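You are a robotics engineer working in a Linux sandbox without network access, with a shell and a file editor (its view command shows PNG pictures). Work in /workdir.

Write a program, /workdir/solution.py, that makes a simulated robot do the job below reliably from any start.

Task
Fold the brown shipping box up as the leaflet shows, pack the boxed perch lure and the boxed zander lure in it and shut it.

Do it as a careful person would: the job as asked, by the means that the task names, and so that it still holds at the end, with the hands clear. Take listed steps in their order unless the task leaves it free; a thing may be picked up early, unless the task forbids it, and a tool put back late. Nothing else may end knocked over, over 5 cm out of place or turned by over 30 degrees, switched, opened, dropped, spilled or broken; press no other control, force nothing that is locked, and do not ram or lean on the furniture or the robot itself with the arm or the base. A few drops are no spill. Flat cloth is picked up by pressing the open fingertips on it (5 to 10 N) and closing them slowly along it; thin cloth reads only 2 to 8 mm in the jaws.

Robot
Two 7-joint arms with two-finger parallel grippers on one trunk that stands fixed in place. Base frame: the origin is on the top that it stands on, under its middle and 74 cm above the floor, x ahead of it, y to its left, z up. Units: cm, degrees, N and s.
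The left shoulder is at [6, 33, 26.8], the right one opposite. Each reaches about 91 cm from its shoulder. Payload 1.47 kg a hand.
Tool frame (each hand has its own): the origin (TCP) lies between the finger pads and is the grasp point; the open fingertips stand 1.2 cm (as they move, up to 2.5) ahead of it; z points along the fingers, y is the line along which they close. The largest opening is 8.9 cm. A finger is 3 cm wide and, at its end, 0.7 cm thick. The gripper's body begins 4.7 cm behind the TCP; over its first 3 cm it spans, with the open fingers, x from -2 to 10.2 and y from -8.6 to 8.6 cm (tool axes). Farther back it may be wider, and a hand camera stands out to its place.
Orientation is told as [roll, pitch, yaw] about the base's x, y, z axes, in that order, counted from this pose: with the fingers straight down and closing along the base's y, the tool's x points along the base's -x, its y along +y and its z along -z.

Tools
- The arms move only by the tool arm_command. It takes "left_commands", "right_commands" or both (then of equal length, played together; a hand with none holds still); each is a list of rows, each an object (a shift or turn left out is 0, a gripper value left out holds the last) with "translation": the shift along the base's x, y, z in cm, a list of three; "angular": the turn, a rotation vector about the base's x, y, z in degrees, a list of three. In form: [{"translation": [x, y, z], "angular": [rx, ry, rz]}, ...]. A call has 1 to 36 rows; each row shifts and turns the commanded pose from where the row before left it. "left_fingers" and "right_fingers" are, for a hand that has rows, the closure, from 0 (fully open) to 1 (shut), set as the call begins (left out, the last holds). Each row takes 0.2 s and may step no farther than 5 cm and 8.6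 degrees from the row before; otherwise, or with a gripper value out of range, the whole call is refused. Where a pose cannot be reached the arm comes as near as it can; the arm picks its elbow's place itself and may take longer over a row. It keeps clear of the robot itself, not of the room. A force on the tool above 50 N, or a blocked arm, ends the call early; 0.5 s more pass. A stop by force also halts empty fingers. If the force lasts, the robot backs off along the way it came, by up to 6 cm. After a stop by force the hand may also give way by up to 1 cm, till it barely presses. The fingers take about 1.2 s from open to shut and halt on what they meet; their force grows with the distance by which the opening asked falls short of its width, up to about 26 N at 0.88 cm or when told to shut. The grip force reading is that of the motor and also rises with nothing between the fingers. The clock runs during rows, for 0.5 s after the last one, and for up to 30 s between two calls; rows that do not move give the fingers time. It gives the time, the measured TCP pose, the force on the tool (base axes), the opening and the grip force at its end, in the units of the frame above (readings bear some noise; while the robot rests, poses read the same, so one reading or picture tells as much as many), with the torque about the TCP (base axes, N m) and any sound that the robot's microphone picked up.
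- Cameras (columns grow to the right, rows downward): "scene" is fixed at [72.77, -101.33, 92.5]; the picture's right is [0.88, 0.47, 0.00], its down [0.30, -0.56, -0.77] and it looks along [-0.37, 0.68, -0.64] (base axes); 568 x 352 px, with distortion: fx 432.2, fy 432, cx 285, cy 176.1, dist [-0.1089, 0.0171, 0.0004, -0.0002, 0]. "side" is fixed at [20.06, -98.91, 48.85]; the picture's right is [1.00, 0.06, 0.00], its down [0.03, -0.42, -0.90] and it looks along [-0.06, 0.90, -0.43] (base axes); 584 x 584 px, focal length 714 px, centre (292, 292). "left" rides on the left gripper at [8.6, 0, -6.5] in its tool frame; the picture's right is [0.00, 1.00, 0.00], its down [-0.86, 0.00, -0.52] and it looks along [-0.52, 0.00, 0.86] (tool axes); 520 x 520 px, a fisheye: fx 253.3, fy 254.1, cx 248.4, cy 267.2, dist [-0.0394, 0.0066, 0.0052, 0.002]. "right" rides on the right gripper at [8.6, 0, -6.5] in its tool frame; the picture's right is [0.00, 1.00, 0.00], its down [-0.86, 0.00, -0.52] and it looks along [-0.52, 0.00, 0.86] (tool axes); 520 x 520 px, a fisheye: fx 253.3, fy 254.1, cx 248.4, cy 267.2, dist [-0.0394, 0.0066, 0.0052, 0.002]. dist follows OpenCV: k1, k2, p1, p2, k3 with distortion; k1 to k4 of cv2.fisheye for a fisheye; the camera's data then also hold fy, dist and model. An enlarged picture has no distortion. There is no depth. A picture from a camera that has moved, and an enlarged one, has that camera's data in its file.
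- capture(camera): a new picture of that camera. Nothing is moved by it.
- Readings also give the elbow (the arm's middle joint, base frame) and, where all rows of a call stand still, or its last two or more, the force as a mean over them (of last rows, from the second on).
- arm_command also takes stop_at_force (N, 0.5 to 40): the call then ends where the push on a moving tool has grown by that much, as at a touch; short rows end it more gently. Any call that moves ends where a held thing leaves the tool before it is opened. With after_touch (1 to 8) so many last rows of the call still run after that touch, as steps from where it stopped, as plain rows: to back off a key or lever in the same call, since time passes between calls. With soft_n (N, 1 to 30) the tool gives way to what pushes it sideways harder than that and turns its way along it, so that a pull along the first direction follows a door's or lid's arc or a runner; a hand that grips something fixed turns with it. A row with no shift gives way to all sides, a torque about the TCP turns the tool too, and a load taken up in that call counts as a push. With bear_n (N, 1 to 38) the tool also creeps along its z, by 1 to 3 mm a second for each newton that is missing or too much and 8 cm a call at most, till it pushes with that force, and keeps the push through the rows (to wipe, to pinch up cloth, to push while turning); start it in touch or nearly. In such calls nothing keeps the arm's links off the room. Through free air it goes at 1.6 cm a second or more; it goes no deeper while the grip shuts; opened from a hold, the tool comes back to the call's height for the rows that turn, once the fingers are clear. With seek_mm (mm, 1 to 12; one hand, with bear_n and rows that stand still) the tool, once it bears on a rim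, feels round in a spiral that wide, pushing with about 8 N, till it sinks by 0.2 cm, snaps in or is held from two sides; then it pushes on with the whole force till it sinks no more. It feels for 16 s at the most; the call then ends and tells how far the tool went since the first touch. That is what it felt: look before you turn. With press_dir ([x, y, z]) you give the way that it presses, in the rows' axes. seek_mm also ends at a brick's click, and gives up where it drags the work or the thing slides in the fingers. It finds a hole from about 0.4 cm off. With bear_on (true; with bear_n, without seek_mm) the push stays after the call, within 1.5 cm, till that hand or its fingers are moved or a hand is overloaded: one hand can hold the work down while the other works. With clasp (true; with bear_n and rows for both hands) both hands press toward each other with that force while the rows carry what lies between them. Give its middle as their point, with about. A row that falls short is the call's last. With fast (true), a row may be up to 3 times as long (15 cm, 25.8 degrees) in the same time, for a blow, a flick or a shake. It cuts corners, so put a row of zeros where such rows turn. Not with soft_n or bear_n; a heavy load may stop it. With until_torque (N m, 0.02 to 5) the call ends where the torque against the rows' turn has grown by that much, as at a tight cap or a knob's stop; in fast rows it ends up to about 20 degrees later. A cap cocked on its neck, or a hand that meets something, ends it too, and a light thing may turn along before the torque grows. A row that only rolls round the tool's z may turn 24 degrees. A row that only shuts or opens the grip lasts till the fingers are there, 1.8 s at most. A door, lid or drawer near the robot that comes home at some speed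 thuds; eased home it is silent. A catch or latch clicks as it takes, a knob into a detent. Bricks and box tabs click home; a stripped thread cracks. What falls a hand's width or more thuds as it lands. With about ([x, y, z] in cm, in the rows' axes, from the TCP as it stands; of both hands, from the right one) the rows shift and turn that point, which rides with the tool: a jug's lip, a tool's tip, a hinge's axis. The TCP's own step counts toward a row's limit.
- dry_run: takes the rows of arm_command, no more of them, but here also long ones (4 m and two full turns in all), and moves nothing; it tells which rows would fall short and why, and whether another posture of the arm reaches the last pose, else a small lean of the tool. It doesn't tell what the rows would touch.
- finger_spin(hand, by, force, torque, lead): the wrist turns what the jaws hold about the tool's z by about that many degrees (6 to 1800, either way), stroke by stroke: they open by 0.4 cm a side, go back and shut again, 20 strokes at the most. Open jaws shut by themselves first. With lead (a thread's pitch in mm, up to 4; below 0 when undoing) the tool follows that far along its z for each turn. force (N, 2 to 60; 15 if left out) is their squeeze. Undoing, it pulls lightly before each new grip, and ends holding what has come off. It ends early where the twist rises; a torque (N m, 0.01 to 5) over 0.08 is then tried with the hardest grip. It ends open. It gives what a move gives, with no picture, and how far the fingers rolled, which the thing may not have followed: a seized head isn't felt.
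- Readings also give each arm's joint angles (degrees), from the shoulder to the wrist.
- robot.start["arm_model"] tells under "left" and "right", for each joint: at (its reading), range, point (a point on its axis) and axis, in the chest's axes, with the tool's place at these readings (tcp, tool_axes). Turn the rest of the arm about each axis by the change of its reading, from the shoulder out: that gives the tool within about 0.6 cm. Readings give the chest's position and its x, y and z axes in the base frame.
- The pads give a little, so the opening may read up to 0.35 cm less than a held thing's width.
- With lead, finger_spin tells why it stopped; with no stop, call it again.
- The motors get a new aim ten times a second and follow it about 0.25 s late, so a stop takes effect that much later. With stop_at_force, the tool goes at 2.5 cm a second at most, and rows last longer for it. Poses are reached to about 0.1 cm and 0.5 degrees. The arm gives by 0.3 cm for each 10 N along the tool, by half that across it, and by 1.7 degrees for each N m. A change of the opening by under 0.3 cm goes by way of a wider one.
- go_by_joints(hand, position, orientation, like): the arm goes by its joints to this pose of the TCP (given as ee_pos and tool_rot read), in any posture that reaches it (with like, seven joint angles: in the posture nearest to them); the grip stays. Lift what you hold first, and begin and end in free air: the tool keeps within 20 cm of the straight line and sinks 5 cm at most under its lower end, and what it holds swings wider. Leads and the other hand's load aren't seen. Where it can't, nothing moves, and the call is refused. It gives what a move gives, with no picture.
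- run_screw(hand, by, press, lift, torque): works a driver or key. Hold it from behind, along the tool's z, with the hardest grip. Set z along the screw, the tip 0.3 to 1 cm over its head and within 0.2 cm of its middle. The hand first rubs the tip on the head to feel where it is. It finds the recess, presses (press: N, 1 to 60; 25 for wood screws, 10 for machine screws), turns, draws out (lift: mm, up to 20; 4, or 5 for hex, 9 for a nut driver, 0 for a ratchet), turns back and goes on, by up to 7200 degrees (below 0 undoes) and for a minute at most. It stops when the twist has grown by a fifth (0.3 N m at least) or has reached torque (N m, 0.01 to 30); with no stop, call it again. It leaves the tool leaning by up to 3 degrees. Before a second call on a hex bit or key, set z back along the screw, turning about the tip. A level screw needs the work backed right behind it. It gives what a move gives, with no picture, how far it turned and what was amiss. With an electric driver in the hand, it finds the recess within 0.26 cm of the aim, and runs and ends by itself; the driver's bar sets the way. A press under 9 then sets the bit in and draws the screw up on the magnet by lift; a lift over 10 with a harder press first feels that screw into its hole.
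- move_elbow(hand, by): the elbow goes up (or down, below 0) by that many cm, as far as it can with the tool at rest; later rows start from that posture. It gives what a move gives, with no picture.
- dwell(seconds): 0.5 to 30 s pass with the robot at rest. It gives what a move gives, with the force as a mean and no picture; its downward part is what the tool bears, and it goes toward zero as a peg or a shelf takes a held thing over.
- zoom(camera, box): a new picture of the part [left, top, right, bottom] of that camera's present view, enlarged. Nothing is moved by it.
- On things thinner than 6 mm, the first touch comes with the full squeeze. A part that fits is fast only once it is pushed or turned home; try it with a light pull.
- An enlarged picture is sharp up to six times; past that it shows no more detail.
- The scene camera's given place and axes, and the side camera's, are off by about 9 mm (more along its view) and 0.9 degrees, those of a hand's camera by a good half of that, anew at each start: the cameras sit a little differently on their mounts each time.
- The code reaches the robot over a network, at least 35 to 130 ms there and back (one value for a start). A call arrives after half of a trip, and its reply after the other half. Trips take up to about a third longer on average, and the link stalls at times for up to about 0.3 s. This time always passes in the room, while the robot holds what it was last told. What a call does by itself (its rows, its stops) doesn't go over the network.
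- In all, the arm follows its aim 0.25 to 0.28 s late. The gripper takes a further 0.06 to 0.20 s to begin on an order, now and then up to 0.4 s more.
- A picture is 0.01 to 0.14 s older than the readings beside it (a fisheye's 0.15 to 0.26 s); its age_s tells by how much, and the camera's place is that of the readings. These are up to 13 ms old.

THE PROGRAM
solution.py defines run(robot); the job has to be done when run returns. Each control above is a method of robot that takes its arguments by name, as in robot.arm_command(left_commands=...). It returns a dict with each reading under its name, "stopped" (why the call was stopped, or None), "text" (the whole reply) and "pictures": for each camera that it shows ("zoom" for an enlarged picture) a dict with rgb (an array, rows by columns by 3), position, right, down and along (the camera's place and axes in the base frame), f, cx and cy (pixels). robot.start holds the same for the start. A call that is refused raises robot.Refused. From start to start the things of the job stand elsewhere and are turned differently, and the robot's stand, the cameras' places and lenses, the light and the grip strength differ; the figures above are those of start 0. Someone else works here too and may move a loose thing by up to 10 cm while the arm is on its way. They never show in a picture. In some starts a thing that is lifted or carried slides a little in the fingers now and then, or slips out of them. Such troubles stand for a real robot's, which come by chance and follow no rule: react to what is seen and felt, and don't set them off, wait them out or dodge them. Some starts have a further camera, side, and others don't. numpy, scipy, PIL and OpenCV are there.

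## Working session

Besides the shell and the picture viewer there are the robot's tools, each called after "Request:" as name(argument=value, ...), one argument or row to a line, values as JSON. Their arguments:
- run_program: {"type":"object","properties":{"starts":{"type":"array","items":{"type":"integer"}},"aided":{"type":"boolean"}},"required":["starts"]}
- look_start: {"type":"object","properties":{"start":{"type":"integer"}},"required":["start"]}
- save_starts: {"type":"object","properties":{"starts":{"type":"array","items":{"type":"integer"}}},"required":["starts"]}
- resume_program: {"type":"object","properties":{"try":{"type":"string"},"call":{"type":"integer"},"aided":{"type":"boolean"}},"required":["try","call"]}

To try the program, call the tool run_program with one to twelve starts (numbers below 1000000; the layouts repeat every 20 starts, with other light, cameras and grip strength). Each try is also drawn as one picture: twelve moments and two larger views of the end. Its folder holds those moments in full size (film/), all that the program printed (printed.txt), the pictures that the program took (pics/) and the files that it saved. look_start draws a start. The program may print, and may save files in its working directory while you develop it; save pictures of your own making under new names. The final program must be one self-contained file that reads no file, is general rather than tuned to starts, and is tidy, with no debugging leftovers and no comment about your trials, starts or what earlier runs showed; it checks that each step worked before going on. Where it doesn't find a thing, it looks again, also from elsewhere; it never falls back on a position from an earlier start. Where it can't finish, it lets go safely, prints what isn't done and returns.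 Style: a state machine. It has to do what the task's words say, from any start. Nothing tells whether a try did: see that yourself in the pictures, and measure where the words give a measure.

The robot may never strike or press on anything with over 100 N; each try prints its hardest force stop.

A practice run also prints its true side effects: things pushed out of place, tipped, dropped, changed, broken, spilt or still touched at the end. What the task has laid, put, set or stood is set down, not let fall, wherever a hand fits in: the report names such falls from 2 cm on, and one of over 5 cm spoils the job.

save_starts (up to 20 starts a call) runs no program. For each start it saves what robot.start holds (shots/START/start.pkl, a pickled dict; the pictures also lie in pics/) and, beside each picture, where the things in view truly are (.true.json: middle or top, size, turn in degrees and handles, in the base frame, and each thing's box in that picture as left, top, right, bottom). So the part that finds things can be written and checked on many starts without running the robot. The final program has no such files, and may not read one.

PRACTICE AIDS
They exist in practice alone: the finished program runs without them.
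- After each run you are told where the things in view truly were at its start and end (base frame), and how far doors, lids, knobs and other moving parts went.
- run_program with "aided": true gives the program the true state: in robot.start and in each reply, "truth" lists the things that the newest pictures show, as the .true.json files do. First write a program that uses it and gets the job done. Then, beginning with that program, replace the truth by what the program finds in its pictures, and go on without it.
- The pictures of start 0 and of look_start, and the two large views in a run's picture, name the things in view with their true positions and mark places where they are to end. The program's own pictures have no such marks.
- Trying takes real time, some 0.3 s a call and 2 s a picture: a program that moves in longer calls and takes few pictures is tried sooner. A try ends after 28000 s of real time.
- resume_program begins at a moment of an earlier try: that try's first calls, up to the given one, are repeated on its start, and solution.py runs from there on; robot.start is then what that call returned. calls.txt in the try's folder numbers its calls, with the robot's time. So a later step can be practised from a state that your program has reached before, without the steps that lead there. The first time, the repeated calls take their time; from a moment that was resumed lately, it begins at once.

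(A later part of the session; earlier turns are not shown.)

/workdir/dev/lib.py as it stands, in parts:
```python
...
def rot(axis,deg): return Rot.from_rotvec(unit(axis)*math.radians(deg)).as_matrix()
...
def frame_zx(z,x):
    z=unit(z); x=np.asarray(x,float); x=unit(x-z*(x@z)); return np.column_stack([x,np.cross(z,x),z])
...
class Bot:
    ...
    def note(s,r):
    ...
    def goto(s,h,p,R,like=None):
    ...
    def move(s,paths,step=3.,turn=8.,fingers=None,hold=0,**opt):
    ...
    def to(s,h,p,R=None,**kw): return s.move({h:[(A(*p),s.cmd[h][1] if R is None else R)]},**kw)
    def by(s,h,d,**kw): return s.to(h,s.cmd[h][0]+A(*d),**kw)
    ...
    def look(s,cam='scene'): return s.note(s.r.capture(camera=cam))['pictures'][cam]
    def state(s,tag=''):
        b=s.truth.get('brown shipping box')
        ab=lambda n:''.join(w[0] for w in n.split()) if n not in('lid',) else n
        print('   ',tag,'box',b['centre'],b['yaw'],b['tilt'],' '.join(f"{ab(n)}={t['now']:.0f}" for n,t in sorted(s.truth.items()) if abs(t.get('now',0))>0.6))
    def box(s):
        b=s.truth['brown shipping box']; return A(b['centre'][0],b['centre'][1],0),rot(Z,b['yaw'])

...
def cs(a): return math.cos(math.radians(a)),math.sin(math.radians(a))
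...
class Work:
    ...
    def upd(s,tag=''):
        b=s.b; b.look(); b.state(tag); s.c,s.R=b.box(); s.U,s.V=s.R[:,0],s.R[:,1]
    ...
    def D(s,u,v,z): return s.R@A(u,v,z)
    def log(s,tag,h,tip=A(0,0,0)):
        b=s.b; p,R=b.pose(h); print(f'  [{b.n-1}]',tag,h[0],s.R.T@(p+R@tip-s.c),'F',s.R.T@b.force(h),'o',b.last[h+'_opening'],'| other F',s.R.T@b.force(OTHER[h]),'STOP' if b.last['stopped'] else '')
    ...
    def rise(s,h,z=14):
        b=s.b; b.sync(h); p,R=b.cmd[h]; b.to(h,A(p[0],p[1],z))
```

View /workdir/runs/017_start15/grip.png

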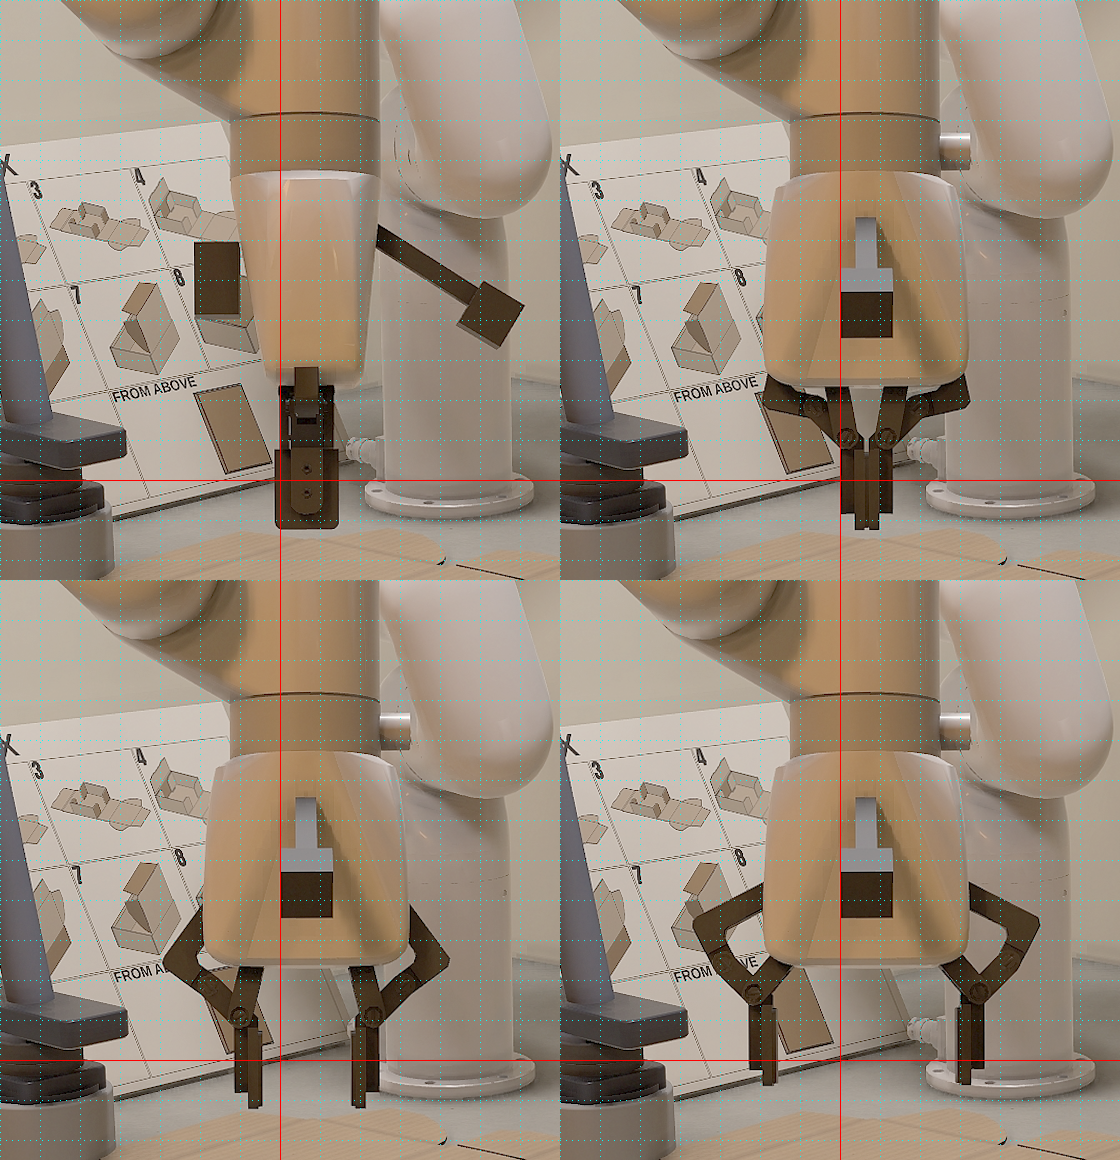

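```bash
cd /workdir
cat > dev/sim.py <<'E'
import numpy as np, mujoco, math, cv2
from scipy.spatial.transform import Rotation as Rot
from scipy.spatial import ConvexHull
R0=np.diag([-1.,1.,-1.])
def rect(a,b,c,d): return [(a,c),(b,c),(b,d),(a,d)]
def mir(P,su=1,sv=1): return [(su*u,sv*v) for u,v in P]
EAR=[(9.7,6.3),(15.4,6.3),(15.4,10.8),(14.55,12.3),(9.7,12.3)]
WING=[(8.97,13.35),(10.2,13.6),(11.5,14.6),(12.8,16.2),(13.7,17.8),(14.25,19.5),(14.25,22.2),(8.97,24.3)]
PAN={'base':(None,None,None,0,rect(-9.4,9.4,-6.65,6.65))}
for n,s in(('right',1),('left',-1)):
    PAN[n+' side']=('base',(s*9.4,0),(0,-s),12.6,mir(rect(9.4,15.5,-6.3,6.3),s))
    for m,t in(('back',1),('front',-1)): PAN[f'{n} {m} ear']=(n+' side',(s*12,t*6.3),(t,0),5.7,mir(EAR,s,t))
PAN['front wall']=('base',(0,-6.65),(-1,0),19,rect(-9.5,9.5,-12.75,-6.65))
PAN['wall top']=('front wall',(0,-12.75),(-1,0),18.2,rect(-9.1,9.1,-13.45,-12.75))
PAN['inner wall']=('wall top',(0,-13.45),(-1,0),18.2,[(-9.1,-13.45),(9.1,-13.45),(8.85,-19.35),(-8.85,-19.35)])
PAN['back wall']=('base',(0,6.65),(1,0),19,rect(-9.5,9.5,6.65,12.75))
PAN['lid']=('back wall',(0,12.75),(1,0),18,rect(-8.97,8.97,12.75,25))
PAN['lid flap']=('lid',(0,25),(1,0),16.6,[(-8.3,25),(8.3,25),(7.3,30.2),(-7.3,30.2)])
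for n,s in(('right',1),('left',-1)): PAN[n+' lid wing']=('lid',(s*8.97,19),(0,-s),11,mir(WING,s))
def tip_ahead(o):
    a=math.acos((o/2-0.9)/5.5)-math.atan2(4.2039,3.5465)
    return 3.5465*math.sin(a)+4.2039*math.cos(a)-2.99
def f(v): return ' '.join('%.6f'%x for x in np.ravel(v))
def build(box,mu_f,mu_c,kk,lures):
    meshes=[]
    def mesh(V,extra=''):
        meshes.append(f'<mesh name="m{len(meshes)}" vertex="{f(np.array(V)/100)}"/>'); return f'<geom type="mesh" mesh="m{len(meshes)-1}" {extra}/>'
    def body(n):
        par,pv,ax,L,P=PAN[n]; s=f'<body name="{n}"'
        if par is None:
            a=math.radians(box[2])/2; s+=f' pos="{box[0]/100} {box[1]/100} 0.0015" quat="{math.cos(a)} 0 0 {math.sin(a)}"><freejoint name="box"/>'
        else:
            k=kk*L/12.6*57.3
            s+=f'><joint name="{n}" pos="{pv[0]/100} {pv[1]/100} 0" axis="{ax[0]} {ax[1]} 0" stiffness="{k}" damping="{k*0.03}" frictionloss="{k*math.radians(8)}" armature="2e-5" solreffriction="0.004 1" solimpfriction="0.999 0.9999 0.001" range="-178 178"/>'
        s+=mesh([(u,v,z) for u,v in P for z in(-.15,.15)],f'density="170" friction="{mu_c}"')
        return s+''.join(body(c) for c in PAN if PAN[c][0]==n)+'</body>'
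    def cub(x0,x1,y0,y1,z0,z1): return [(x,y,z) for x in(x0,x1) for y in(y0,y1) for z in(z0,z1)]
    def hand(h):
        G=f'priority="1" friction="{mu_f}" contype="2" conaffinity="1" density="1"'
        s=f'<body name="{h}" gravcomp="1"><inertial pos="0 0 0" mass="1" diaginertia=".004 .004 .004"/>'
        for i,k in enumerate((6000,6000,3500)): s+=f'<joint name="{h}{i}" type="slide" axis="{f(np.eye(3)[i])}" stiffness="{k}" damping="200"/>'
        s+=f'<joint name="{h}r" type="ball" stiffness="34" damping="1"/>'
        s+=mesh([(x*a,y*b,z) for a,b,z in((2.3,5.1,-4.7),(3.7,4.7,-15.3)) for x in(1,-1) for y in(1,-1)],G)
        s+=mesh(cub(-3.7,3.7,-3.7,3.7,-25,-15.3),G)+mesh(cub(-5.6,-3.3,-1.3,1.3,-12,-8.3),G)+mesh(cub(7.5,10.9,-1.3,1.3,-10,-6.6),G)
        for t in(1,-1):
            s+=f'<body name="{h}f{t}" gravcomp="1"><inertial pos="0 0 0" mass=".1" diaginertia="1e-4 1e-4 1e-4"/><joint name="{h}y{t}" type="slide" axis="0 {t} 0" stiffness="6000" damping="60" range="0 .0445"/><joint name="{h}z{t}" type="slide" axis="0 0 1" stiffness="100000" damping="200"/>'
            s+=mesh(cub(-1.55,1.55,0,t*.68,-1.5,2.42),G)+mesh(cub(-.8,.8,t*.6,t*1.35,-2.2,1.65),G)
            s+=mesh([(x,t*y,z) for x in(-.8,.8) for y,z in((.3,-2),(1.4,-1.7),(5.1,-3.6),(5.1,-4.5),(.6,-4.5))],G)+'</body>'
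        return s+'</body>'
    eq=''.join(f'<joint joint1="{h}y1" joint2="{h}y-1" solref="0.004 1"/>' for h in('left','right'))
    L=''.join(f'<body name="lure{i}" pos="{x/100} {y/100} .011" euler="0 0 {a}"><freejoint/><geom type="box" size=".0725 .024 .01" mass=".04" friction="0.5"/></body>' for i,(x,y,a) in enumerate(lures))
    B=body('base')+hand('left')+hand('right')+L
    return f'''<mujoco><option timestep="0.001" integrator="implicitfast" cone="elliptic" impratio="10"><flag multiccd="enable"/></option>
<default><geom solref="0.002 1" solimp="0.99 0.999 0.001"/></default><asset>{''.join(meshes)}</asset>
<worldbody><geom type="plane" size="2 2 .1" friction="0.45"/>{B}</worldbody><equality>{eq}</equality></mujoco>'''
class Refused(Exception): pass
class Robot:
    Refused=Refused
    def __init__(s,box=(33,5,90),mu_f=0.6,mu_c=0.45,kk=0.0012,lures=(),angles=None,seed=0,noise=1):
        s.m=m=mujoco.MjModel.from_xml_string(build(box,mu_f,mu_c,kk,lures)); s.d=d=mujoco.MjData(m)
        s.rng=np.random.default_rng(seed); s.noise=noise; s.frames=[]; s.every=0; s.next=0; s.maxf=0; s.locked=False; s.sound=None
        s.hn=[n for n in PAN if n!='base']; s.qa=np.array([m.joint(n).qposadr[0] for n in s.hn])
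        s.cmd={'left':[np.array([45,30,30.]),R0],'right':[np.array([45,-30,30.]),R0]}
        s.want={h:8.9 for h in s.cmd}; s.op=dict(s.want); s.bear={}
        s.ad={h:m.joint(h+'0').qposadr[0] for h in s.cmd}
        for h in s.cmd: s.aim(h,*s.cmd[h],init=True); a=s.ad[h]; d.qpos[a:a+11]=m.qpos_spring[a:a+11]
        for n,(q,st) in (angles or {}).items():
            a=m.joint(n).qposadr[0]; d.qpos[a]=math.radians(q); m.qpos_spring[a]=math.radians(st)
        mujoco.mj_forward(m,d); s.start=s.reply(); s.start['truth']=s.truth()
    def aim(s,h,p,R,init=False):
        a=s.ad[h]; q=s.m.qpos_spring; q[a:a+3]=p/100; q[a+3:a+7]=np.roll(Rot.from_matrix(R).as_quat(),1)
        o=s.op[h] if init else s.opening(h)
        w=max(s.op[h] if s.want[h]>0 or s.op[h]>0 else -0.88,o-0.88)
        q[a+7]=q[a+9]=w/200; q[a+8]=q[a+10]=(tip_ahead(min(max(o,0),8.9))-2.42)/100
    def opening(s,h): a=s.ad[h]; return (s.d.qpos[a+7]+s.d.qpos[a+9])*100
    def force(s,h): a=s.ad[h]; v=s.m.joint(h+'0').dofadr[0]; return (s.d.qpos[a:a+3]-s.m.qpos_spring[a:a+3])*[6000,6000,3500]+200*s.d.qvel[v:v+3]
    def tick(s,aims):
        dt=0.01
        for h in s.cmd:
            s.op[h]+=np.clip(s.want[h]-s.op[h],-7.4*dt,7.4*dt); p,R=aims.get(h,s.cmd[h])
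            if h in s.bear:
                b=s.bear[h]; b[2]+=np.clip((b[0]+s.force(h)@b[1])*0.15,-2,2)*dt; p=p+b[1]*b[2]
            s.aim(h,p,R)
        q=np.degrees(s.d.qpos[s.qa]); st=np.degrees(s.m.qpos_spring[s.qa]); t=0.6*np.sign(q)*np.maximum(abs(q)-15,0)
        go=(t-st)*np.sign(q)>0; go&=abs(q-st)>15
        s.m.qpos_spring[s.qa]=np.radians(np.where(go,st+(t-st)*dt/1.5,st))
        A=dict(zip(s.hn,q))
        if not s.locked and A['front wall']>80 and A['front wall']+A['wall top']+A['inner wall']>264:
            s.locked=True; s.sound='click'
            for n in('front wall','wall top','inner wall'):
                j=s.m.joint(n); s.m.qpos_spring[j.qposadr[0]]=math.radians(90); j.stiffness[:]*=20; s.m.dof_damping[j.dofadr[0]]*=20
        mujoco.mj_step(s.m,s.d,10)
        if s.every and s.d.time>=s.next: s.snap(); s.next=s.d.time+s.every
        s.maxf=max(s.maxf,*[np.linalg.norm(s.force(h)) for h in s.cmd])
    def free(s,h):
        if h in s.bear: b=s.bear.pop(h); s.cmd[h][0]=s.cmd[h][0]+b[1]*b[2]
    def seg(s,tgt,T,stop=None,f0=None):
        n=max(1,round(T*100)); D={h:(tgt[h][0]-s.cmd[h][0],Rot.from_matrix(tgt[h][1]@s.cmd[h][1].T).as_rotvec()) for h in tgt}
        for i in range(1,n+1):
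            a={h:(s.cmd[h][0]+D[h][0]*i/n,Rot.from_rotvec(D[h][1]*i/n).as_matrix()@s.cmd[h][1]) for h in tgt}
            s.tick(a)
            for h in tgt:
                F=s.force(h)
                if np.linalg.norm(F)>50 or (stop and np.linalg.norm(F-f0[h])>stop):
                    for g in tgt: s.cmd[g]=list(a[g])
                    return 'force'
        for h in tgt: s.cmd[h]=list(tgt[h])
    def rest(s,T):
        for i in range(round(T*100)): s.tick({})
    def reply(s,stopped=None):
        r={'clock':s.d.time,'stopped':stopped,'text':'','pictures':{}}
        if s.sound: r['text']='heard: '+s.sound; r['heard']=s.sound; s.sound=None
        for h in s.cmd:
            a=s.ad[h]; r[h+'_ee_pos']=list(s.d.qpos[a:a+3]*100)
            r[h+'_tool_rot']=list(Rot.from_matrix(Rot.from_quat(np.roll(s.d.qpos[a+3:a+7],-1)).as_matrix()@R0).as_euler('xyz',degrees=True))
            r[h+'_force']=list(s.force(h)+s.noise*s.rng.normal(0,.4,3)); r[h+'_opening']=round(s.opening(h),2)
        return r
    def arm_command(s,left_commands=None,right_commands=None,left_fingers=None,right_fingers=None,stop_at_force=None,bear_n=None,bear_on=False,press_dir=None):
        rows={h:c for h,c in(('left',left_commands),('right',right_commands)) if c}; st=None
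        for h,v in(('left',left_fingers),('right',right_fingers)):
            if v is not None: s.want[h]=8.9*(1-v)
        for h in rows:
            s.free(h)
            if bear_n: s.bear[h]=[bear_n,np.array(press_dir,float) if press_dir is not None else s.cmd[h][1][:,2],0.]
        f0={h:s.force(h) for h in rows}
        for i in range(len(next(iter(rows.values())))):
            tgt={h:(s.cmd[h][0]+rows[h][i].get('translation',0),Rot.from_rotvec(np.radians(rows[h][i].get('angular',[0,0,0]))).as_matrix()@s.cmd[h][1]) for h in rows}
            T=0.2
            if stop_at_force: T=max(T,*[np.linalg.norm(tgt[h][0]-s.cmd[h][0])/2.5 for h in rows])
            st=s.seg(tgt,T,stop_at_force,f0)
            if st: break
        s.rest(0.5)
        while any(abs(s.want[h]-s.op[h])>.01 for h in rows): s.rest(.1)
        if not bear_on:
            for h in rows: s.free(h)
        return s.reply(st)
    def go_by_joints(s,hand,position,orientation,like=None):
        s.free(hand); st=s.seg({hand:(np.array(position,float),Rot.from_euler('xyz',orientation,degrees=True).as_matrix()@R0)},1.5); s.rest(.3); return s.reply(st)
    def dwell(s,seconds): s.rest(seconds); return s.reply()
    def angles(s): return dict(zip(s.hn,np.degrees(s.d.qpos[s.qa])))
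    def truth(s):
        b=s.d.body('base'); R=b.xmat.reshape(3,3)
        return [{'name':'brown shipping box','centre':[round(float(x),2) for x in b.xpos*100],'yaw':round(math.degrees(math.atan2(R[1,0],R[0,0])),1),'tilt':round(math.degrees(math.acos(min(1,R[2,2]))))}]+[{'name':'brown shipping box '+n,'now':q} for n,q in s.angles().items()]
    def capture(s,camera): r=s.reply(); r['truth']=s.truth(); r['pictures']={camera:None}; return r
    def snap(s,tag=''):
        m,d=s.m,s.d; G=[]
        for g in range(1,m.ngeom):
            if m.geom_type[g]==7: i=m.geom_dataid[g]; V=m.mesh_vert[m.mesh_vertadr[i]:m.mesh_vertadr[i]+m.mesh_vertnum[i]]
            else: V=np.array([(x,y,z) for x in(1,-1) for y in(1,-1) for z in(1,-1)])*m.geom_size[g]
            G.append((m.body(m.geom_bodyid[g]).name,(V@d.geom_xmat[g].reshape(3,3).T+d.geom_xpos[g])*100))
        s.frames.append((f'{d.time:.1f} {tag}',G))
    def film(s,fn,c,yaw,view='vz',rng=((-22,12),(-1,19)),sc=9,cols=4,frames=None):
        a=math.radians(yaw); B=np.array([[math.cos(a),math.sin(a),0],[-math.sin(a),math.cos(a),0],[0,0,1]]); ims=[]
        ix=['uvz'.index(k) for k in view]; W,H=[int((r[1]-r[0])*sc) for r in rng]
        for tag,G in frames or s.frames:
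            im=np.full((H,W,3),255,'u1')
            for n,V in G:
                q=((V-[c[0],c[1],0])@B.T)[:,ix]; q=np.c_[(q[:,0]-rng[0][0])*sc,(rng[1][1]-q[:,1])*sc]
                col=(200,0,0) if n[:5] in('left','leftf') else (0,140,0) if n[:6] in('right','rightf') else (0,170,255) if 'ear' in n else (170,170,170) if 'side' in n else (200,0,200) if 'wing' in n or 'lure' in n else (0,0,160)
                cv2.polylines(im,[cv2.convexHull((q*16).astype('i4'))],True,col,1,cv2.LINE_AA,4)
            cv2.putText(im,tag,(3,12),0,.4,(0,0,0)); im[:,0]=im[0]=0; ims.append(im)
        while len(ims)%cols: ims.append(np.full((H,W,3),255,'u1'))
        cv2.imwrite(fn,np.vstack([np.hstack(ims[i:i+cols]) for i in range(0,len(ims),cols)]))
E
cat > dev/f1.py <<'E'
def hold2(w,h,u,v,R,o=4.2,n=22,top=12):
    b=w.b; tip=A(0,0,tip_ahead(o)); p=w.P(u,v,0.3)-R@tip
    b.goto(h,p+top*Z,R); b.move({h:[(p+0.7*Z,R)]},fingers={h:1-o/8.9})
    b.move({h:[b.cmd[h]]},hold=8,bear_n=n,bear_on=True,press_dir=[0,0,-1]); w.log('hold',h,tip)
def lift(w,h,hinge,out,L,top,dwell=4,push=12):
    """edge lift of a flat panel; hinge point (u,v), out direction (u,v), panel length L"""
    b=w.b; O=w.D(*out,0); H=w.P(*hinge,0)
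    R=frame_zx(-Z,O); tip=A(0,0,2.42)-1.55*R.T@O
    at=lambda r,z:(H+O*r+Z*z-R@tip,R)
    cur=lambda:((b.cmd[h][0]+R@tip-H)@O,(b.cmd[h][0]+R@tip)[2])
    b.goto(h,*at(L+1.5,10)); b.move({h:[at(L+0.8,0.6)]},fingers={h:1},hold=2)
    b.move({h:[at(L+0.8,-0.3)]},step=0.1,stop_at_force=2); w.log('down',h,tip)
    b.move({h:[at(L-0.2,cur()[1]-0.03)]},step=0.2,hold=2); w.log('edge',h,tip)
    for i in range(4):
        f=b.force(h)@O
        if f>push: break
        b.by(h,-O*np.clip((push+2-f)/25,0.1,0.4),step=0.2,hold=2); w.log('edge',h,tip)
    r=cur()[0]; arc=lambda a,r:at(r*cs(a)[0],0.05+r*cs(a)[1])
    b.move({h:[arc(a,r) for a in np.arange(2,21,2)]+[arc(a,r+0.2*(a-20)/25) for a in np.arange(22.5,46,2.5)]},hold=6); w.log('a45',h,tip); b.look(); b.state()
    b.move({h:[at(L-0.7,4.6),at(L+0.5,3.5),at(L+0.5,0.8)]},step=0.8)
    arc=lambda a,r=4.3:at(r*cs(a)[0]+0.15*cs(a)[1],0.15+r*cs(a)[1]-0.15*cs(a)[0])
    b.move({h:[at(L-0.6,0.8),at(L-1.15,1.7),at(L-1.8,2.5),at(L-3.1,3.5)]+[arc(a) for a in np.linspace(70,top,9)]},step=0.7)
    b.note(b.r.dwell(seconds=dwell)); w.log('top',h,tip); b.look(); b.state()
    b.move({h:[arc(a) for a in np.linspace(top,80,6)]+[at(2.5,5),at(2.5,10)]},step=1.5)
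def ear(w,h,su,sv,top=140,dwell=4):
    b=w.b; R=b.cmd[h][1]; tip=A(0,0,2.42)
    at=lambda a,z=2.2,r=4.5:(w.P(su*(9.4-r*cs(a)[1]),sv*(6.3+r*cs(a)[0]),z)-R@tip,R)
    b.move({h:[at(-45,9),at(-45)]+[at(a) for a in np.linspace(-30,top-22,12)]},step=1.6)
    b.note(b.r.dwell(seconds=dwell)); w.log('ear',h,tip); b.look(); b.state()
    b.move({h:[at(a) for a in np.linspace(top-22,50,5)]+[at(45,9)]},step=1.6)
def stage1(b,w):
    hand={1:'left',-1:'right'}
    def holder(sg):
        out=sg*w.U; hold2(w,hand[-sg],-sg*5,0,rot(np.cross(Z,out),-10)@frame_zx(-Z,-out))
    holder(1); lift(w,'left',(9.4,0),(1,0),6.1,143); w.rise('right',12); w.upd('side')
    holder(-1); lift(w,'right',(-9.4,0),(-1,0),6.1,143); w.upd('side')
    ear(w,'right',-1,1); ear(w,'right',-1,-1); b.to('right',w.P(-14,0,14)); w.rise('left',12); w.upd('ears')
    holder(1); b.to('left',w.P(12,0,12)); ear(w,'left',1,1); ear(w,'left',1,-1); w.rise('right',14); w.upd('ears')
E
cat > dev/t1.py <<'E'
import sys,time; sys.path.insert(0,'/workdir/dev')
import sim
exec(open('/workdir/dev/lib.py').read()); exec(open('/workdir/dev/f1.py').read())
r=sim.Robot(); r.every=5; t=time.time()
b=Bot(r); w=Work(b); stage1(b,w)
print(r.d.time,time.time()-t,r.maxf)
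r.film('/tmp/a.png',(33,5),90,'uz',((-20,20),(-1,22)),7,5)
E
python3 dev/t1.py
```

```text
     box [33.0, 5.0, 0.15] 90.0 0 
  [4] hold r [-4.93 -0.    0.54] F [ 4.49  0.36 16.68] o 4.2 | other F [ 0.04 -0.36 -0.3 ] 
  [7] down l [16.3   0.    0.01] F [ 0.31 -0.54  2.12] o -0.5 | other F [ 4.11  0.08 17.85] STOP
  [8] edge l [15.31  0.    0.01] F [ 1.28 -0.71  3.02] o -0.5 | other F [ 4.78  0.47 20.83] 
  [9] edge l [14.91 -0.    0.01] F [0.91 0.52 3.  ] o -0.5 | other F [ 3.46 -0.28 20.99] 
  [10] edge l [14.51  0.    0.01] F [0.3  0.18 3.96] o -0.5 | other F [ 3.34  0.19 16.5 ] 
  [11] edge l [14.11  0.    0.01] F [ 1.29 -0.63  3.13] o -0.5 | other F [ 5.66  0.88 17.38] 
  [12] edge l [13.71  0.    0.01] F [ 0.51 -0.41  3.56] o -0.5 | other F [ 5.11  0.53 22.41] 
  [13] a45 l [12.58 -0.    3.17] F [ 0.8  -0.02  0.08] o -0.5 | other F [ 4.28  0.26 27.06] 
     box [33.03, 2.21, 0.15] 89.6 0 ls=1
  [17] top l [ 6.06 -0.    2.79] F [-0.43  0.07  0.35] o -0.5 | other F [ 3.47  0.5  23.79] 
     box [33.04, 0.65, 0.15] 89.4 0 
    side box [33.04, 0.21, 0.15] 89.4 0 
  [24] hold l [ 4.93 -0.    0.55] F [-4.43 -0.13 21.  ] o 4.2 | other F [-0.32  0.04  0.43] 
  [27] down r [-16.3   -0.     0.01] F [0.04 0.02 1.42] o -0.5 | other F [-4.51  0.19 29.53] STOP
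  [28] edge r [-15.31  -0.     0.01] F [-0.39 -0.02  3.02] o -0.5 | other F [-4.97 -0.66 24.81] 
  [29] edge r [-14.91   0.     0.01] F [-1.52 -0.42  2.73] o -0.5 | other F [-5.84 -0.25 21.76] 
  [30] edge r [-14.51  -0.     0.01] F [-0.94  0.07  3.48] o -0.5 | other F [-6.21  0.08 22.39] 
  [31] edge r [-14.11  -0.     0.01] F [-1.54  0.17  2.35] o -0.5 | other F [-4.88  0.18 20.23] 
  [32] edge r [-13.71  -0.     0.01] F [-1.26 -0.66  2.6 ] o -0.5 | other F [-3.97 -0.39 23.4 ] 
  [33] a45 r [-12.58   0.     3.17] F [-0.64  0.24  0.29] o -0.5 | other F [-3.34  0.18 23.57] 
     box [33.11, 3.05, 0.15] 89.8 0 rs=1
  [37] top r [-6.06  0.    2.79] F [ 0.41 -0.54 -0.06] o -0.5 | other F [-5.23  0.26 20.27] 
     box [33.14, 4.63, 0.15] 90.0 0 
    side box [33.14, 5.04, 0.15] 90.1 0 
  [42] ear r [-5.43  4.19  2.14] F [-0.27 -0.34  0.07] o -0.5 | other F [-5.28 -0.37 25.71] 
     box [33.16, 6.35, 0.15] 90.2 0 
  [46] ear r [-5.43 -4.19  2.14] F [ 0.18 -0.57 -0.15] o -0.5 | other F [-5.64  0.05 20.89] 
     box [33.17, 8.26, 0.15] 90.5 0 
    ears box [33.17, 8.84, 0.15] 90.6 0 
  [54] hold r [-4.93 -0.    0.55] F [ 3.54  0.14 26.06] o 4.2 | other F [-0.05 -0.38  0.17] 
  [57] ear l [5.5  4.19 1.56] F [ 0.11 -0.59 -0.1 ] o 4.2 | other F [ 3.15  0.56 16.57] 
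     box [33.22, 7.08, 0.14] 90.3 0 
  [61] ear l [ 5.5  -4.19  1.56] F [-0.26 -0.05 -0.31] o 4.2 | other F [ 4.06 -0.33 21.15] 
     box [33.25, 5.27, 0.15] 90.0 0 ls=1
    ears box [33.26, 4.91, 0.15] 90.0 0 ls=1
137.5000000002925 162.0180447101593 29.739527751359677
```

```bash
cd /workdir; python3 - <<'E'
s=open('dev/sim.py').read()
s=s.replace('''<freejoint name="box"/>\'''','''<joint type="free" name="box" armature="0.002"/>\'''')
s=s.replace('armature="2e-5"','armature="2e-4"')
s=s.replace('timestep="0.001"','timestep="0.002"').replace('mujoco.mj_step(s.m,s.d,10)','mujoco.mj_step(s.m,s.d,5)')
s=s.replace('solref="0.002 1" solimp="0.99 0.999 0.001"','solref="0.005 1" solimp="0.98 0.995 0.001"')
s=s.replace('''    def mesh(V,extra=''):
''','''    def mesh(V,extra=''):
        V=np.array(V,float)
        if len(V)==8 and all(len(set(V[:,i]))==2 for i in range(3)): return f'<geom type="box" pos="{f(V.mean(0)/100)}" size="{f(np.ptp(V,axis=0)/200)}" {extra}/>'
''')
s=s.replace("[(-9.1,-13.45),(9.1,-13.45),(8.85,-19.35),(-8.85,-19.35)]","rect(-9,9,-19.35,-13.45)")
s=s.replace('range="0 .0445"','range="0 .0445" solreflimit="0.004 1" solimplimit="0.99 0.999 0.001" armature="0.5"').replace('stiffness="100000" damping="200"','stiffness="100000" damping="400" armature="0.5"').replace('stiffness="6000" damping="60"','stiffness="6000" damping="120"')
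s=s.replace("s.m=m=mujoco.MjModel.from_xml_string(build(box,mu_f,mu_c,kk,lures)); s.d=d=mujoco.MjData(m)","s.m=m=mujoco.MjModel.from_xml_string(build(box,mu_f,mu_c,kk,lures)); s.d=d=mujoco.MjData(m); m.dof_armature[:3]=0.5; mujoco.mj_setConst(m,d); s.dv={h:m.joint(h+'0').dofadr[0] for h in('left','right')}; s.qq=np.zeros(4)")
s=s.replace("q[a+3:a+7]=np.roll(Rot.from_matrix(R).as_quat(),1)","mujoco.mju_mat2Quat(s.qq,np.ascontiguousarray(R).ravel()); q[a+3:a+7]=s.qq")
s=s.replace("v=s.m.joint(h+'0').dofadr[0]; return","v=s.dv[h]; return")
s=s.replace("Rot.from_rotvec(D[h][1]*i/n).as_matrix()@s.cmd[h][1]","cv2.Rodrigues(D[h][1]*i/n)[0]@s.cmd[h][1]")
open('dev/sim.py','w').write(s)
E
python3 -m cProfile -s tottime dev/t1.py | grep -v '^$' | head -45
```

```text
     box [33.0, 5.0, 0.15] 90.0 0 
  [4] hold r [-5.    0.    0.55] F [ 0.87  0.37 22.09] o 4.2 | other F [ 0.04 -0.36 -0.3 ] 
  [7] down l [16.3  -0.    0.01] F [ 0.31 -0.54  2.2 ] o -0.0 | other F [ 1.49  0.13 22.78] STOP
  [8] edge l [15.5  -0.    0.01] F [11.55 -0.72  3.56] o -0.0 | other F [ 0.71  0.49 22.26] 
  [9] edge l [15.44 -0.    0.01] F [13.35  0.48  3.66] o -0.0 | other F [-1.58 -0.27 21.74] 
  [10] a45 l [13.69 -0.    4.28] F [2.41 0.17 2.39] o -0.0 | other F [-2.22  0.21 21.9 ] 
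     box [33.0, 4.9, 0.15] 90.0 0 rs=45
  [14] top l [6.08 0.   3.  ] F [1.76 0.53 7.09] o -0.0 | other F [-7.15 -0.49 22.68] 
     box [33.0, 4.55, 0.15] 90.0 0 rbe=-52 rfe=-52 rs=138
    side box [33.0, 4.6, 0.15] 90.0 0 rbe=-13 rfe=-13 rs=78
  [21] hold l [5.   0.   0.55] F [-0.95  0.57 21.77] o 4.2 | other F [-0.42  0.41  0.11] 
  [24] down r [-16.3    0.     0.01] F [-0.32  0.04  2.53] o -0.0 | other F [-1.03 -0.13 21.24] STOP
  [25] edge r [-15.5   -0.     0.01] F [-10.92   0.19   2.82] o -0.0 | other F [-0.65  0.12 21.66] 
  [26] edge r [-15.42  -0.     0.01] F [-13.14   0.93   3.38] o -0.0 | other F [ 1.5  -0.11 21.53] 
  [27] a45 r [-13.68   0.     4.26] F [-2.82  0.02  1.08] o -0.0 | other F [ 2.37  0.22 22.73] 
     box [33.0, 4.72, 0.15] 90.0 0 ls=45 rbe=-13 rfe=-13 rs=78
  [31] top r [-6.08  0.    2.99] F [-2.29  0.23  6.24] o -0.0 | other F [ 7.77  0.23 22.14] 
     box [32.99, 5.03, 0.15] 90.0 0 lbe=-53 lfe=-52 ls=138 rbe=-13 rfe=-13 rs=78
    side box [32.99, 5.03, 0.15] 90.0 0 lbe=-13 lfe=-13 ls=78 rbe=-13 rfe=-13 rs=78
  [36] ear r [-12.85   9.53   5.69] F [-16.69   2.2   44.85] o -0.0 | other F [ 5.54  0.05 21.68] 
     box [33.0, 5.03, 0.18] 90.0 0 lbe=-6 lfe=-13 ls=70 rbe=-13 rfe=-13 rs=78
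  [40] ear r [-12.81   9.45   5.59] F [-16.49   5.62  42.74] o -0.0 | other F [ 5.49 -0.95 22.37] 
     box [33.01, 5.04, 0.19] 89.9 0 lbe=-8 lfe=-13 ls=68 rbe=-13 rfe=-13 rs=78
    ears box [33.16, 5.0, 0.15] 90.8 0 lbe=-11 lfe=-11 ls=71 rbe=-13 rfe=-13 rs=78
  [48] hold r [-5.    0.    0.55] F [ 1.32  0.57 22.3 ] o 4.2 | other F [ 0.3   0.25 -0.47] 
  [51] ear l [12.76  9.49  5.37] F [15.81  2.05 49.15] o 4.19 | other F [-0.   -0.49 21.81] 
     box [33.16, 4.98, 0.15] 90.9 0 lbe=-11 lfe=-11 ls=71 rbe=-5 rfe=-13 rs=73
  [55] ear l [12.7   9.39  5.38] F [15.32  2.35 50.1 ] o 4.18 | other F [-0.54 -0.56 21.86] 
     box [33.17, 4.97, 0.15] 90.9 0 lbe=-11 lfe=-11 ls=71 rbe=-5 rfe=-13 rs=73
    ears box [33.17, 4.96, 0.18] 90.9 0 lbe=-11 lfe=-11 ls=71 rbe=-5 rfe=-13 rs=73
102.26999999994305 26.591074228286743 53.86576201918033
         1444675 function calls (1418900 primitive calls) in 28.047 seconds
   Ordered by: internal time
   ncalls  tottime  percall  cumtime  percall filename:lineno(function)
    10227   19.344    0.002   19.344    0.002 {built-in method mujoco._functions.mj_step}
  10206/0    2.229    0.000    0.000          sim.py:79(tick)
    35443    1.221    0.000    1.221    0.000 sim.py:78(force)
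    20456    0.514    0.000    1.035    0.000 sim.py:72(aim)
    258/0    0.350    0.001    0.000          sim.py:99(seg)
    27064    0.305    0.000    0.568    0.000 _linalg.py:2623(norm)
    29563    0.303    0.000    0.303    0.000 _methods.py:98(_clip)
     5927    0.273    0.000    0.273    0.000 {Rodrigues}
    73/70    0.185    0.003    0.194    0.003 {built-in method _imp.create_dynamic}
    29361    0.176    0.000    0.477    0.000 {method 'clip' of 'numpy.generic' objects}
    29563    0.170    0.000    0.746    0.000 fromnumeric.py:2241(clip)
```

```bash
cd /workdir; cat > dev/f2.py <<'E'
def front(b,w,snap=lambda t:None):
    h='left'; g='right'
    hold2(w,g,0,4.2,rot(w.U,-12)@frame_zx(-Z,w.V))
    R=frame_zx(-Z,w.U); o=0
    at=lambda v,z:(w.P(0,v-o/2-0.68,z+tip_ahead(o)),R)
    def st(t): w.log(t,h); b.look(); b.state(); snap(t)
    E=-19.4
    b.goto(h,*at(E-1.5,10)); b.move({h:[at(E-0.8,0.6)]},fingers={h:1},hold=2)
    b.move({h:[at(E-0.8,-0.3)]},step=0.1,stop_at_force=2); z0=b.cmd[h][0][2]-2.42
    b.move({h:[at(E+0.2,z0-0.03)]},step=0.2,hold=2); st('edge')
    for i in range(4):
        f=-b.force(h)@w.V
        if f>8: break
        b.by(h,w.V*np.clip((10-f)/25,0.1,0.4),step=0.2,hold=2); w.log('edge',h)
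    r=-13.1-((b.cmd[h][0]-w.c)@w.V+0.68); arc=lambda a,r:at(-13.1-r*cs(a)[0],0.05+r*cs(a)[1])
    b.move({h:[arc(a,r) for a in np.arange(2,21,2)]}); st('a20')
    b.move({h:[arc(a,r+0.2*(a-20)/25) for a in np.arange(22.5,46,2.5)]},hold=8); st('a45')
    b.move({h:[at(E+0.7,4.6),at(E-0.5,3.5),at(E-0.5,0.6)]},step=0.8); st('rel')
    for v,z in((-17,.6),(-14,.8),(-11,1.5),(-9,2),(-6.85,2.2)):
        b.move({h:[at(v,z)]},step=0.8); st('push')
    b.note(b.r.dwell(seconds=3))
    b.move({h:[at(-12,3),at(-12,13)]},step=2); st('back')
    return at
E
cat > dev/t2.py <<'E'
import sys,time; sys.path.insert(0,'/workdir/dev')
import sim
for f in('lib','f1','f2'): exec(open(f'/workdir/dev/{f}.py').read())
ang={f'{n} side':(70,74) for n in('left','right')}; ang.update({f'{n} {m} ear':(83,75) for n in('left','right') for m in('front','back')})
r=sim.Robot(angles=ang); t=time.time()
b=Bot(r); w=Work(b); front(b,w,r.snap)
print(r.d.time,time.time()-t,r.maxf)
r.film('/tmp/a.png',(33,5),90,'vz',((-24,10),(-1,19)),9,4)
E
python3 dev/t2.py
```

```text
     box [33.0, 5.0, 0.15] 90.0 0 lbe=83 lfe=83 ls=70 rbe=83 rfe=83 rs=70
  [4] hold r [-0.   4.2  0.6] F [-0.18 -0.63 22.09] o 4.2 | other F [ 0.04 -0.36 -0.3 ] 
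  [8] edge l [  0.   -20.01   2.44] F [ 0.53 -8.71  2.76] o -0.0 | other F [-0.   -0.21 22.26] 
     box [33.0, 5.0, 0.15] 90.0 0 lbe=83 lfe=83 ls=70 rbe=83 rfe=83 rs=70
  [10] edge l [  0.   -19.98   2.44] F [ -0.47 -11.75   3.37] o -0.0 | other F [ 0.13  0.58 21.9 ] 
  [11] a20 l [  0.   -19.7    4.55] F [  0.53 -17.4    2.57] o -0.0 | other F [ 0.02  6.68 22.27] 
     box [32.86, 5.0, 0.15] 90.0 0 fw=9 lbe=83 lfe=83 ls=70 rbe=83 rfe=83 rs=70
  [13] a45 l [  0.   -18.19   6.82] F [ 0.8  -1.72  0.58] o -0.0 | other F [-0.15  9.22 21.57] 
     box [32.78, 5.0, 0.15] 90.0 0 iw=22 lbe=83 lfe=83 ls=70 rbe=83 rfe=83 rs=70 wt=22
  [15] rel l [ -0.   -20.58   2.98] F [ 0.63  0.11 -0.17] o -0.0 | other F [ 0.1   8.5  22.41] 
     box [32.79, 5.0, 0.15] 90.0 0 fw=1 iw=7 lbe=83 lfe=83 ls=70 rbe=83 rfe=83 rs=70 wt=7
  [17] push l [  0.   -18.12   3.2 ] F [ -0.43 -26.47   8.1 ] o -0.0 | other F [-0.29 13.44 22.28] 
     box [30.73, 5.0, 0.15] 90.0 0 iw=19 lbe=83 lfe=83 ls=70 rbe=83 rfe=83 rs=70
  [19] push l [  0.   -15.13   3.45] F [ -0.3  -27.54  10.21] o -0.0 | other F [ 0.34 12.71 22.5 ] 
     box [27.85, 5.0, 0.15] 90.0 0 iw=23 lbe=82 lfe=82 ls=70 rbe=82 rfe=82 rs=70
  [21] push l [ -0.   -11.73   3.93] F [ 0.1  -2.27  1.46] o -0.0 | other F [-0.42 10.49 22.19] 
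     box [25.45, 5.0, 0.15] 90.0 0 iw=31 lbe=82 lfe=82 ls=70 rbe=82 rfe=82 rs=70 wt=11
  [23] push l [-0.  -9.7  4.4] F [ 0.49 -0.42  0.8 ] o -0.0 | other F [ 0.15  9.56 22.16] 
     box [25.46, 5.0, 0.15] 90.0 0 iw=36 lbe=82 lfe=82 ls=70 rbe=82 rfe=82 rs=70 wt=30
  [25] push l [ 0.   -7.56  4.73] F [ 0.03 -1.6   5.05] o -0.0 | other F [-0.    9.61 21.41] 
     box [25.46, 5.0, 0.15] 90.0 0 iw=54 lbe=82 lfe=82 ls=70 rbe=82 rfe=82 rs=70 wt=34
  [28] back l [ -0.   -12.68  15.38] F [ 0.37 -0.66  0.43] o -0.0 | other F [ 0.37  7.98 22.15] 
     box [25.46, 5.0, 0.15] 90.0 0 fw=3 iw=28 lbe=82 lfe=82 ls=70 rbe=82 rfe=82 rs=70 wt=17
34.01999999999561 12.006484746932983 37.87288977892423
```

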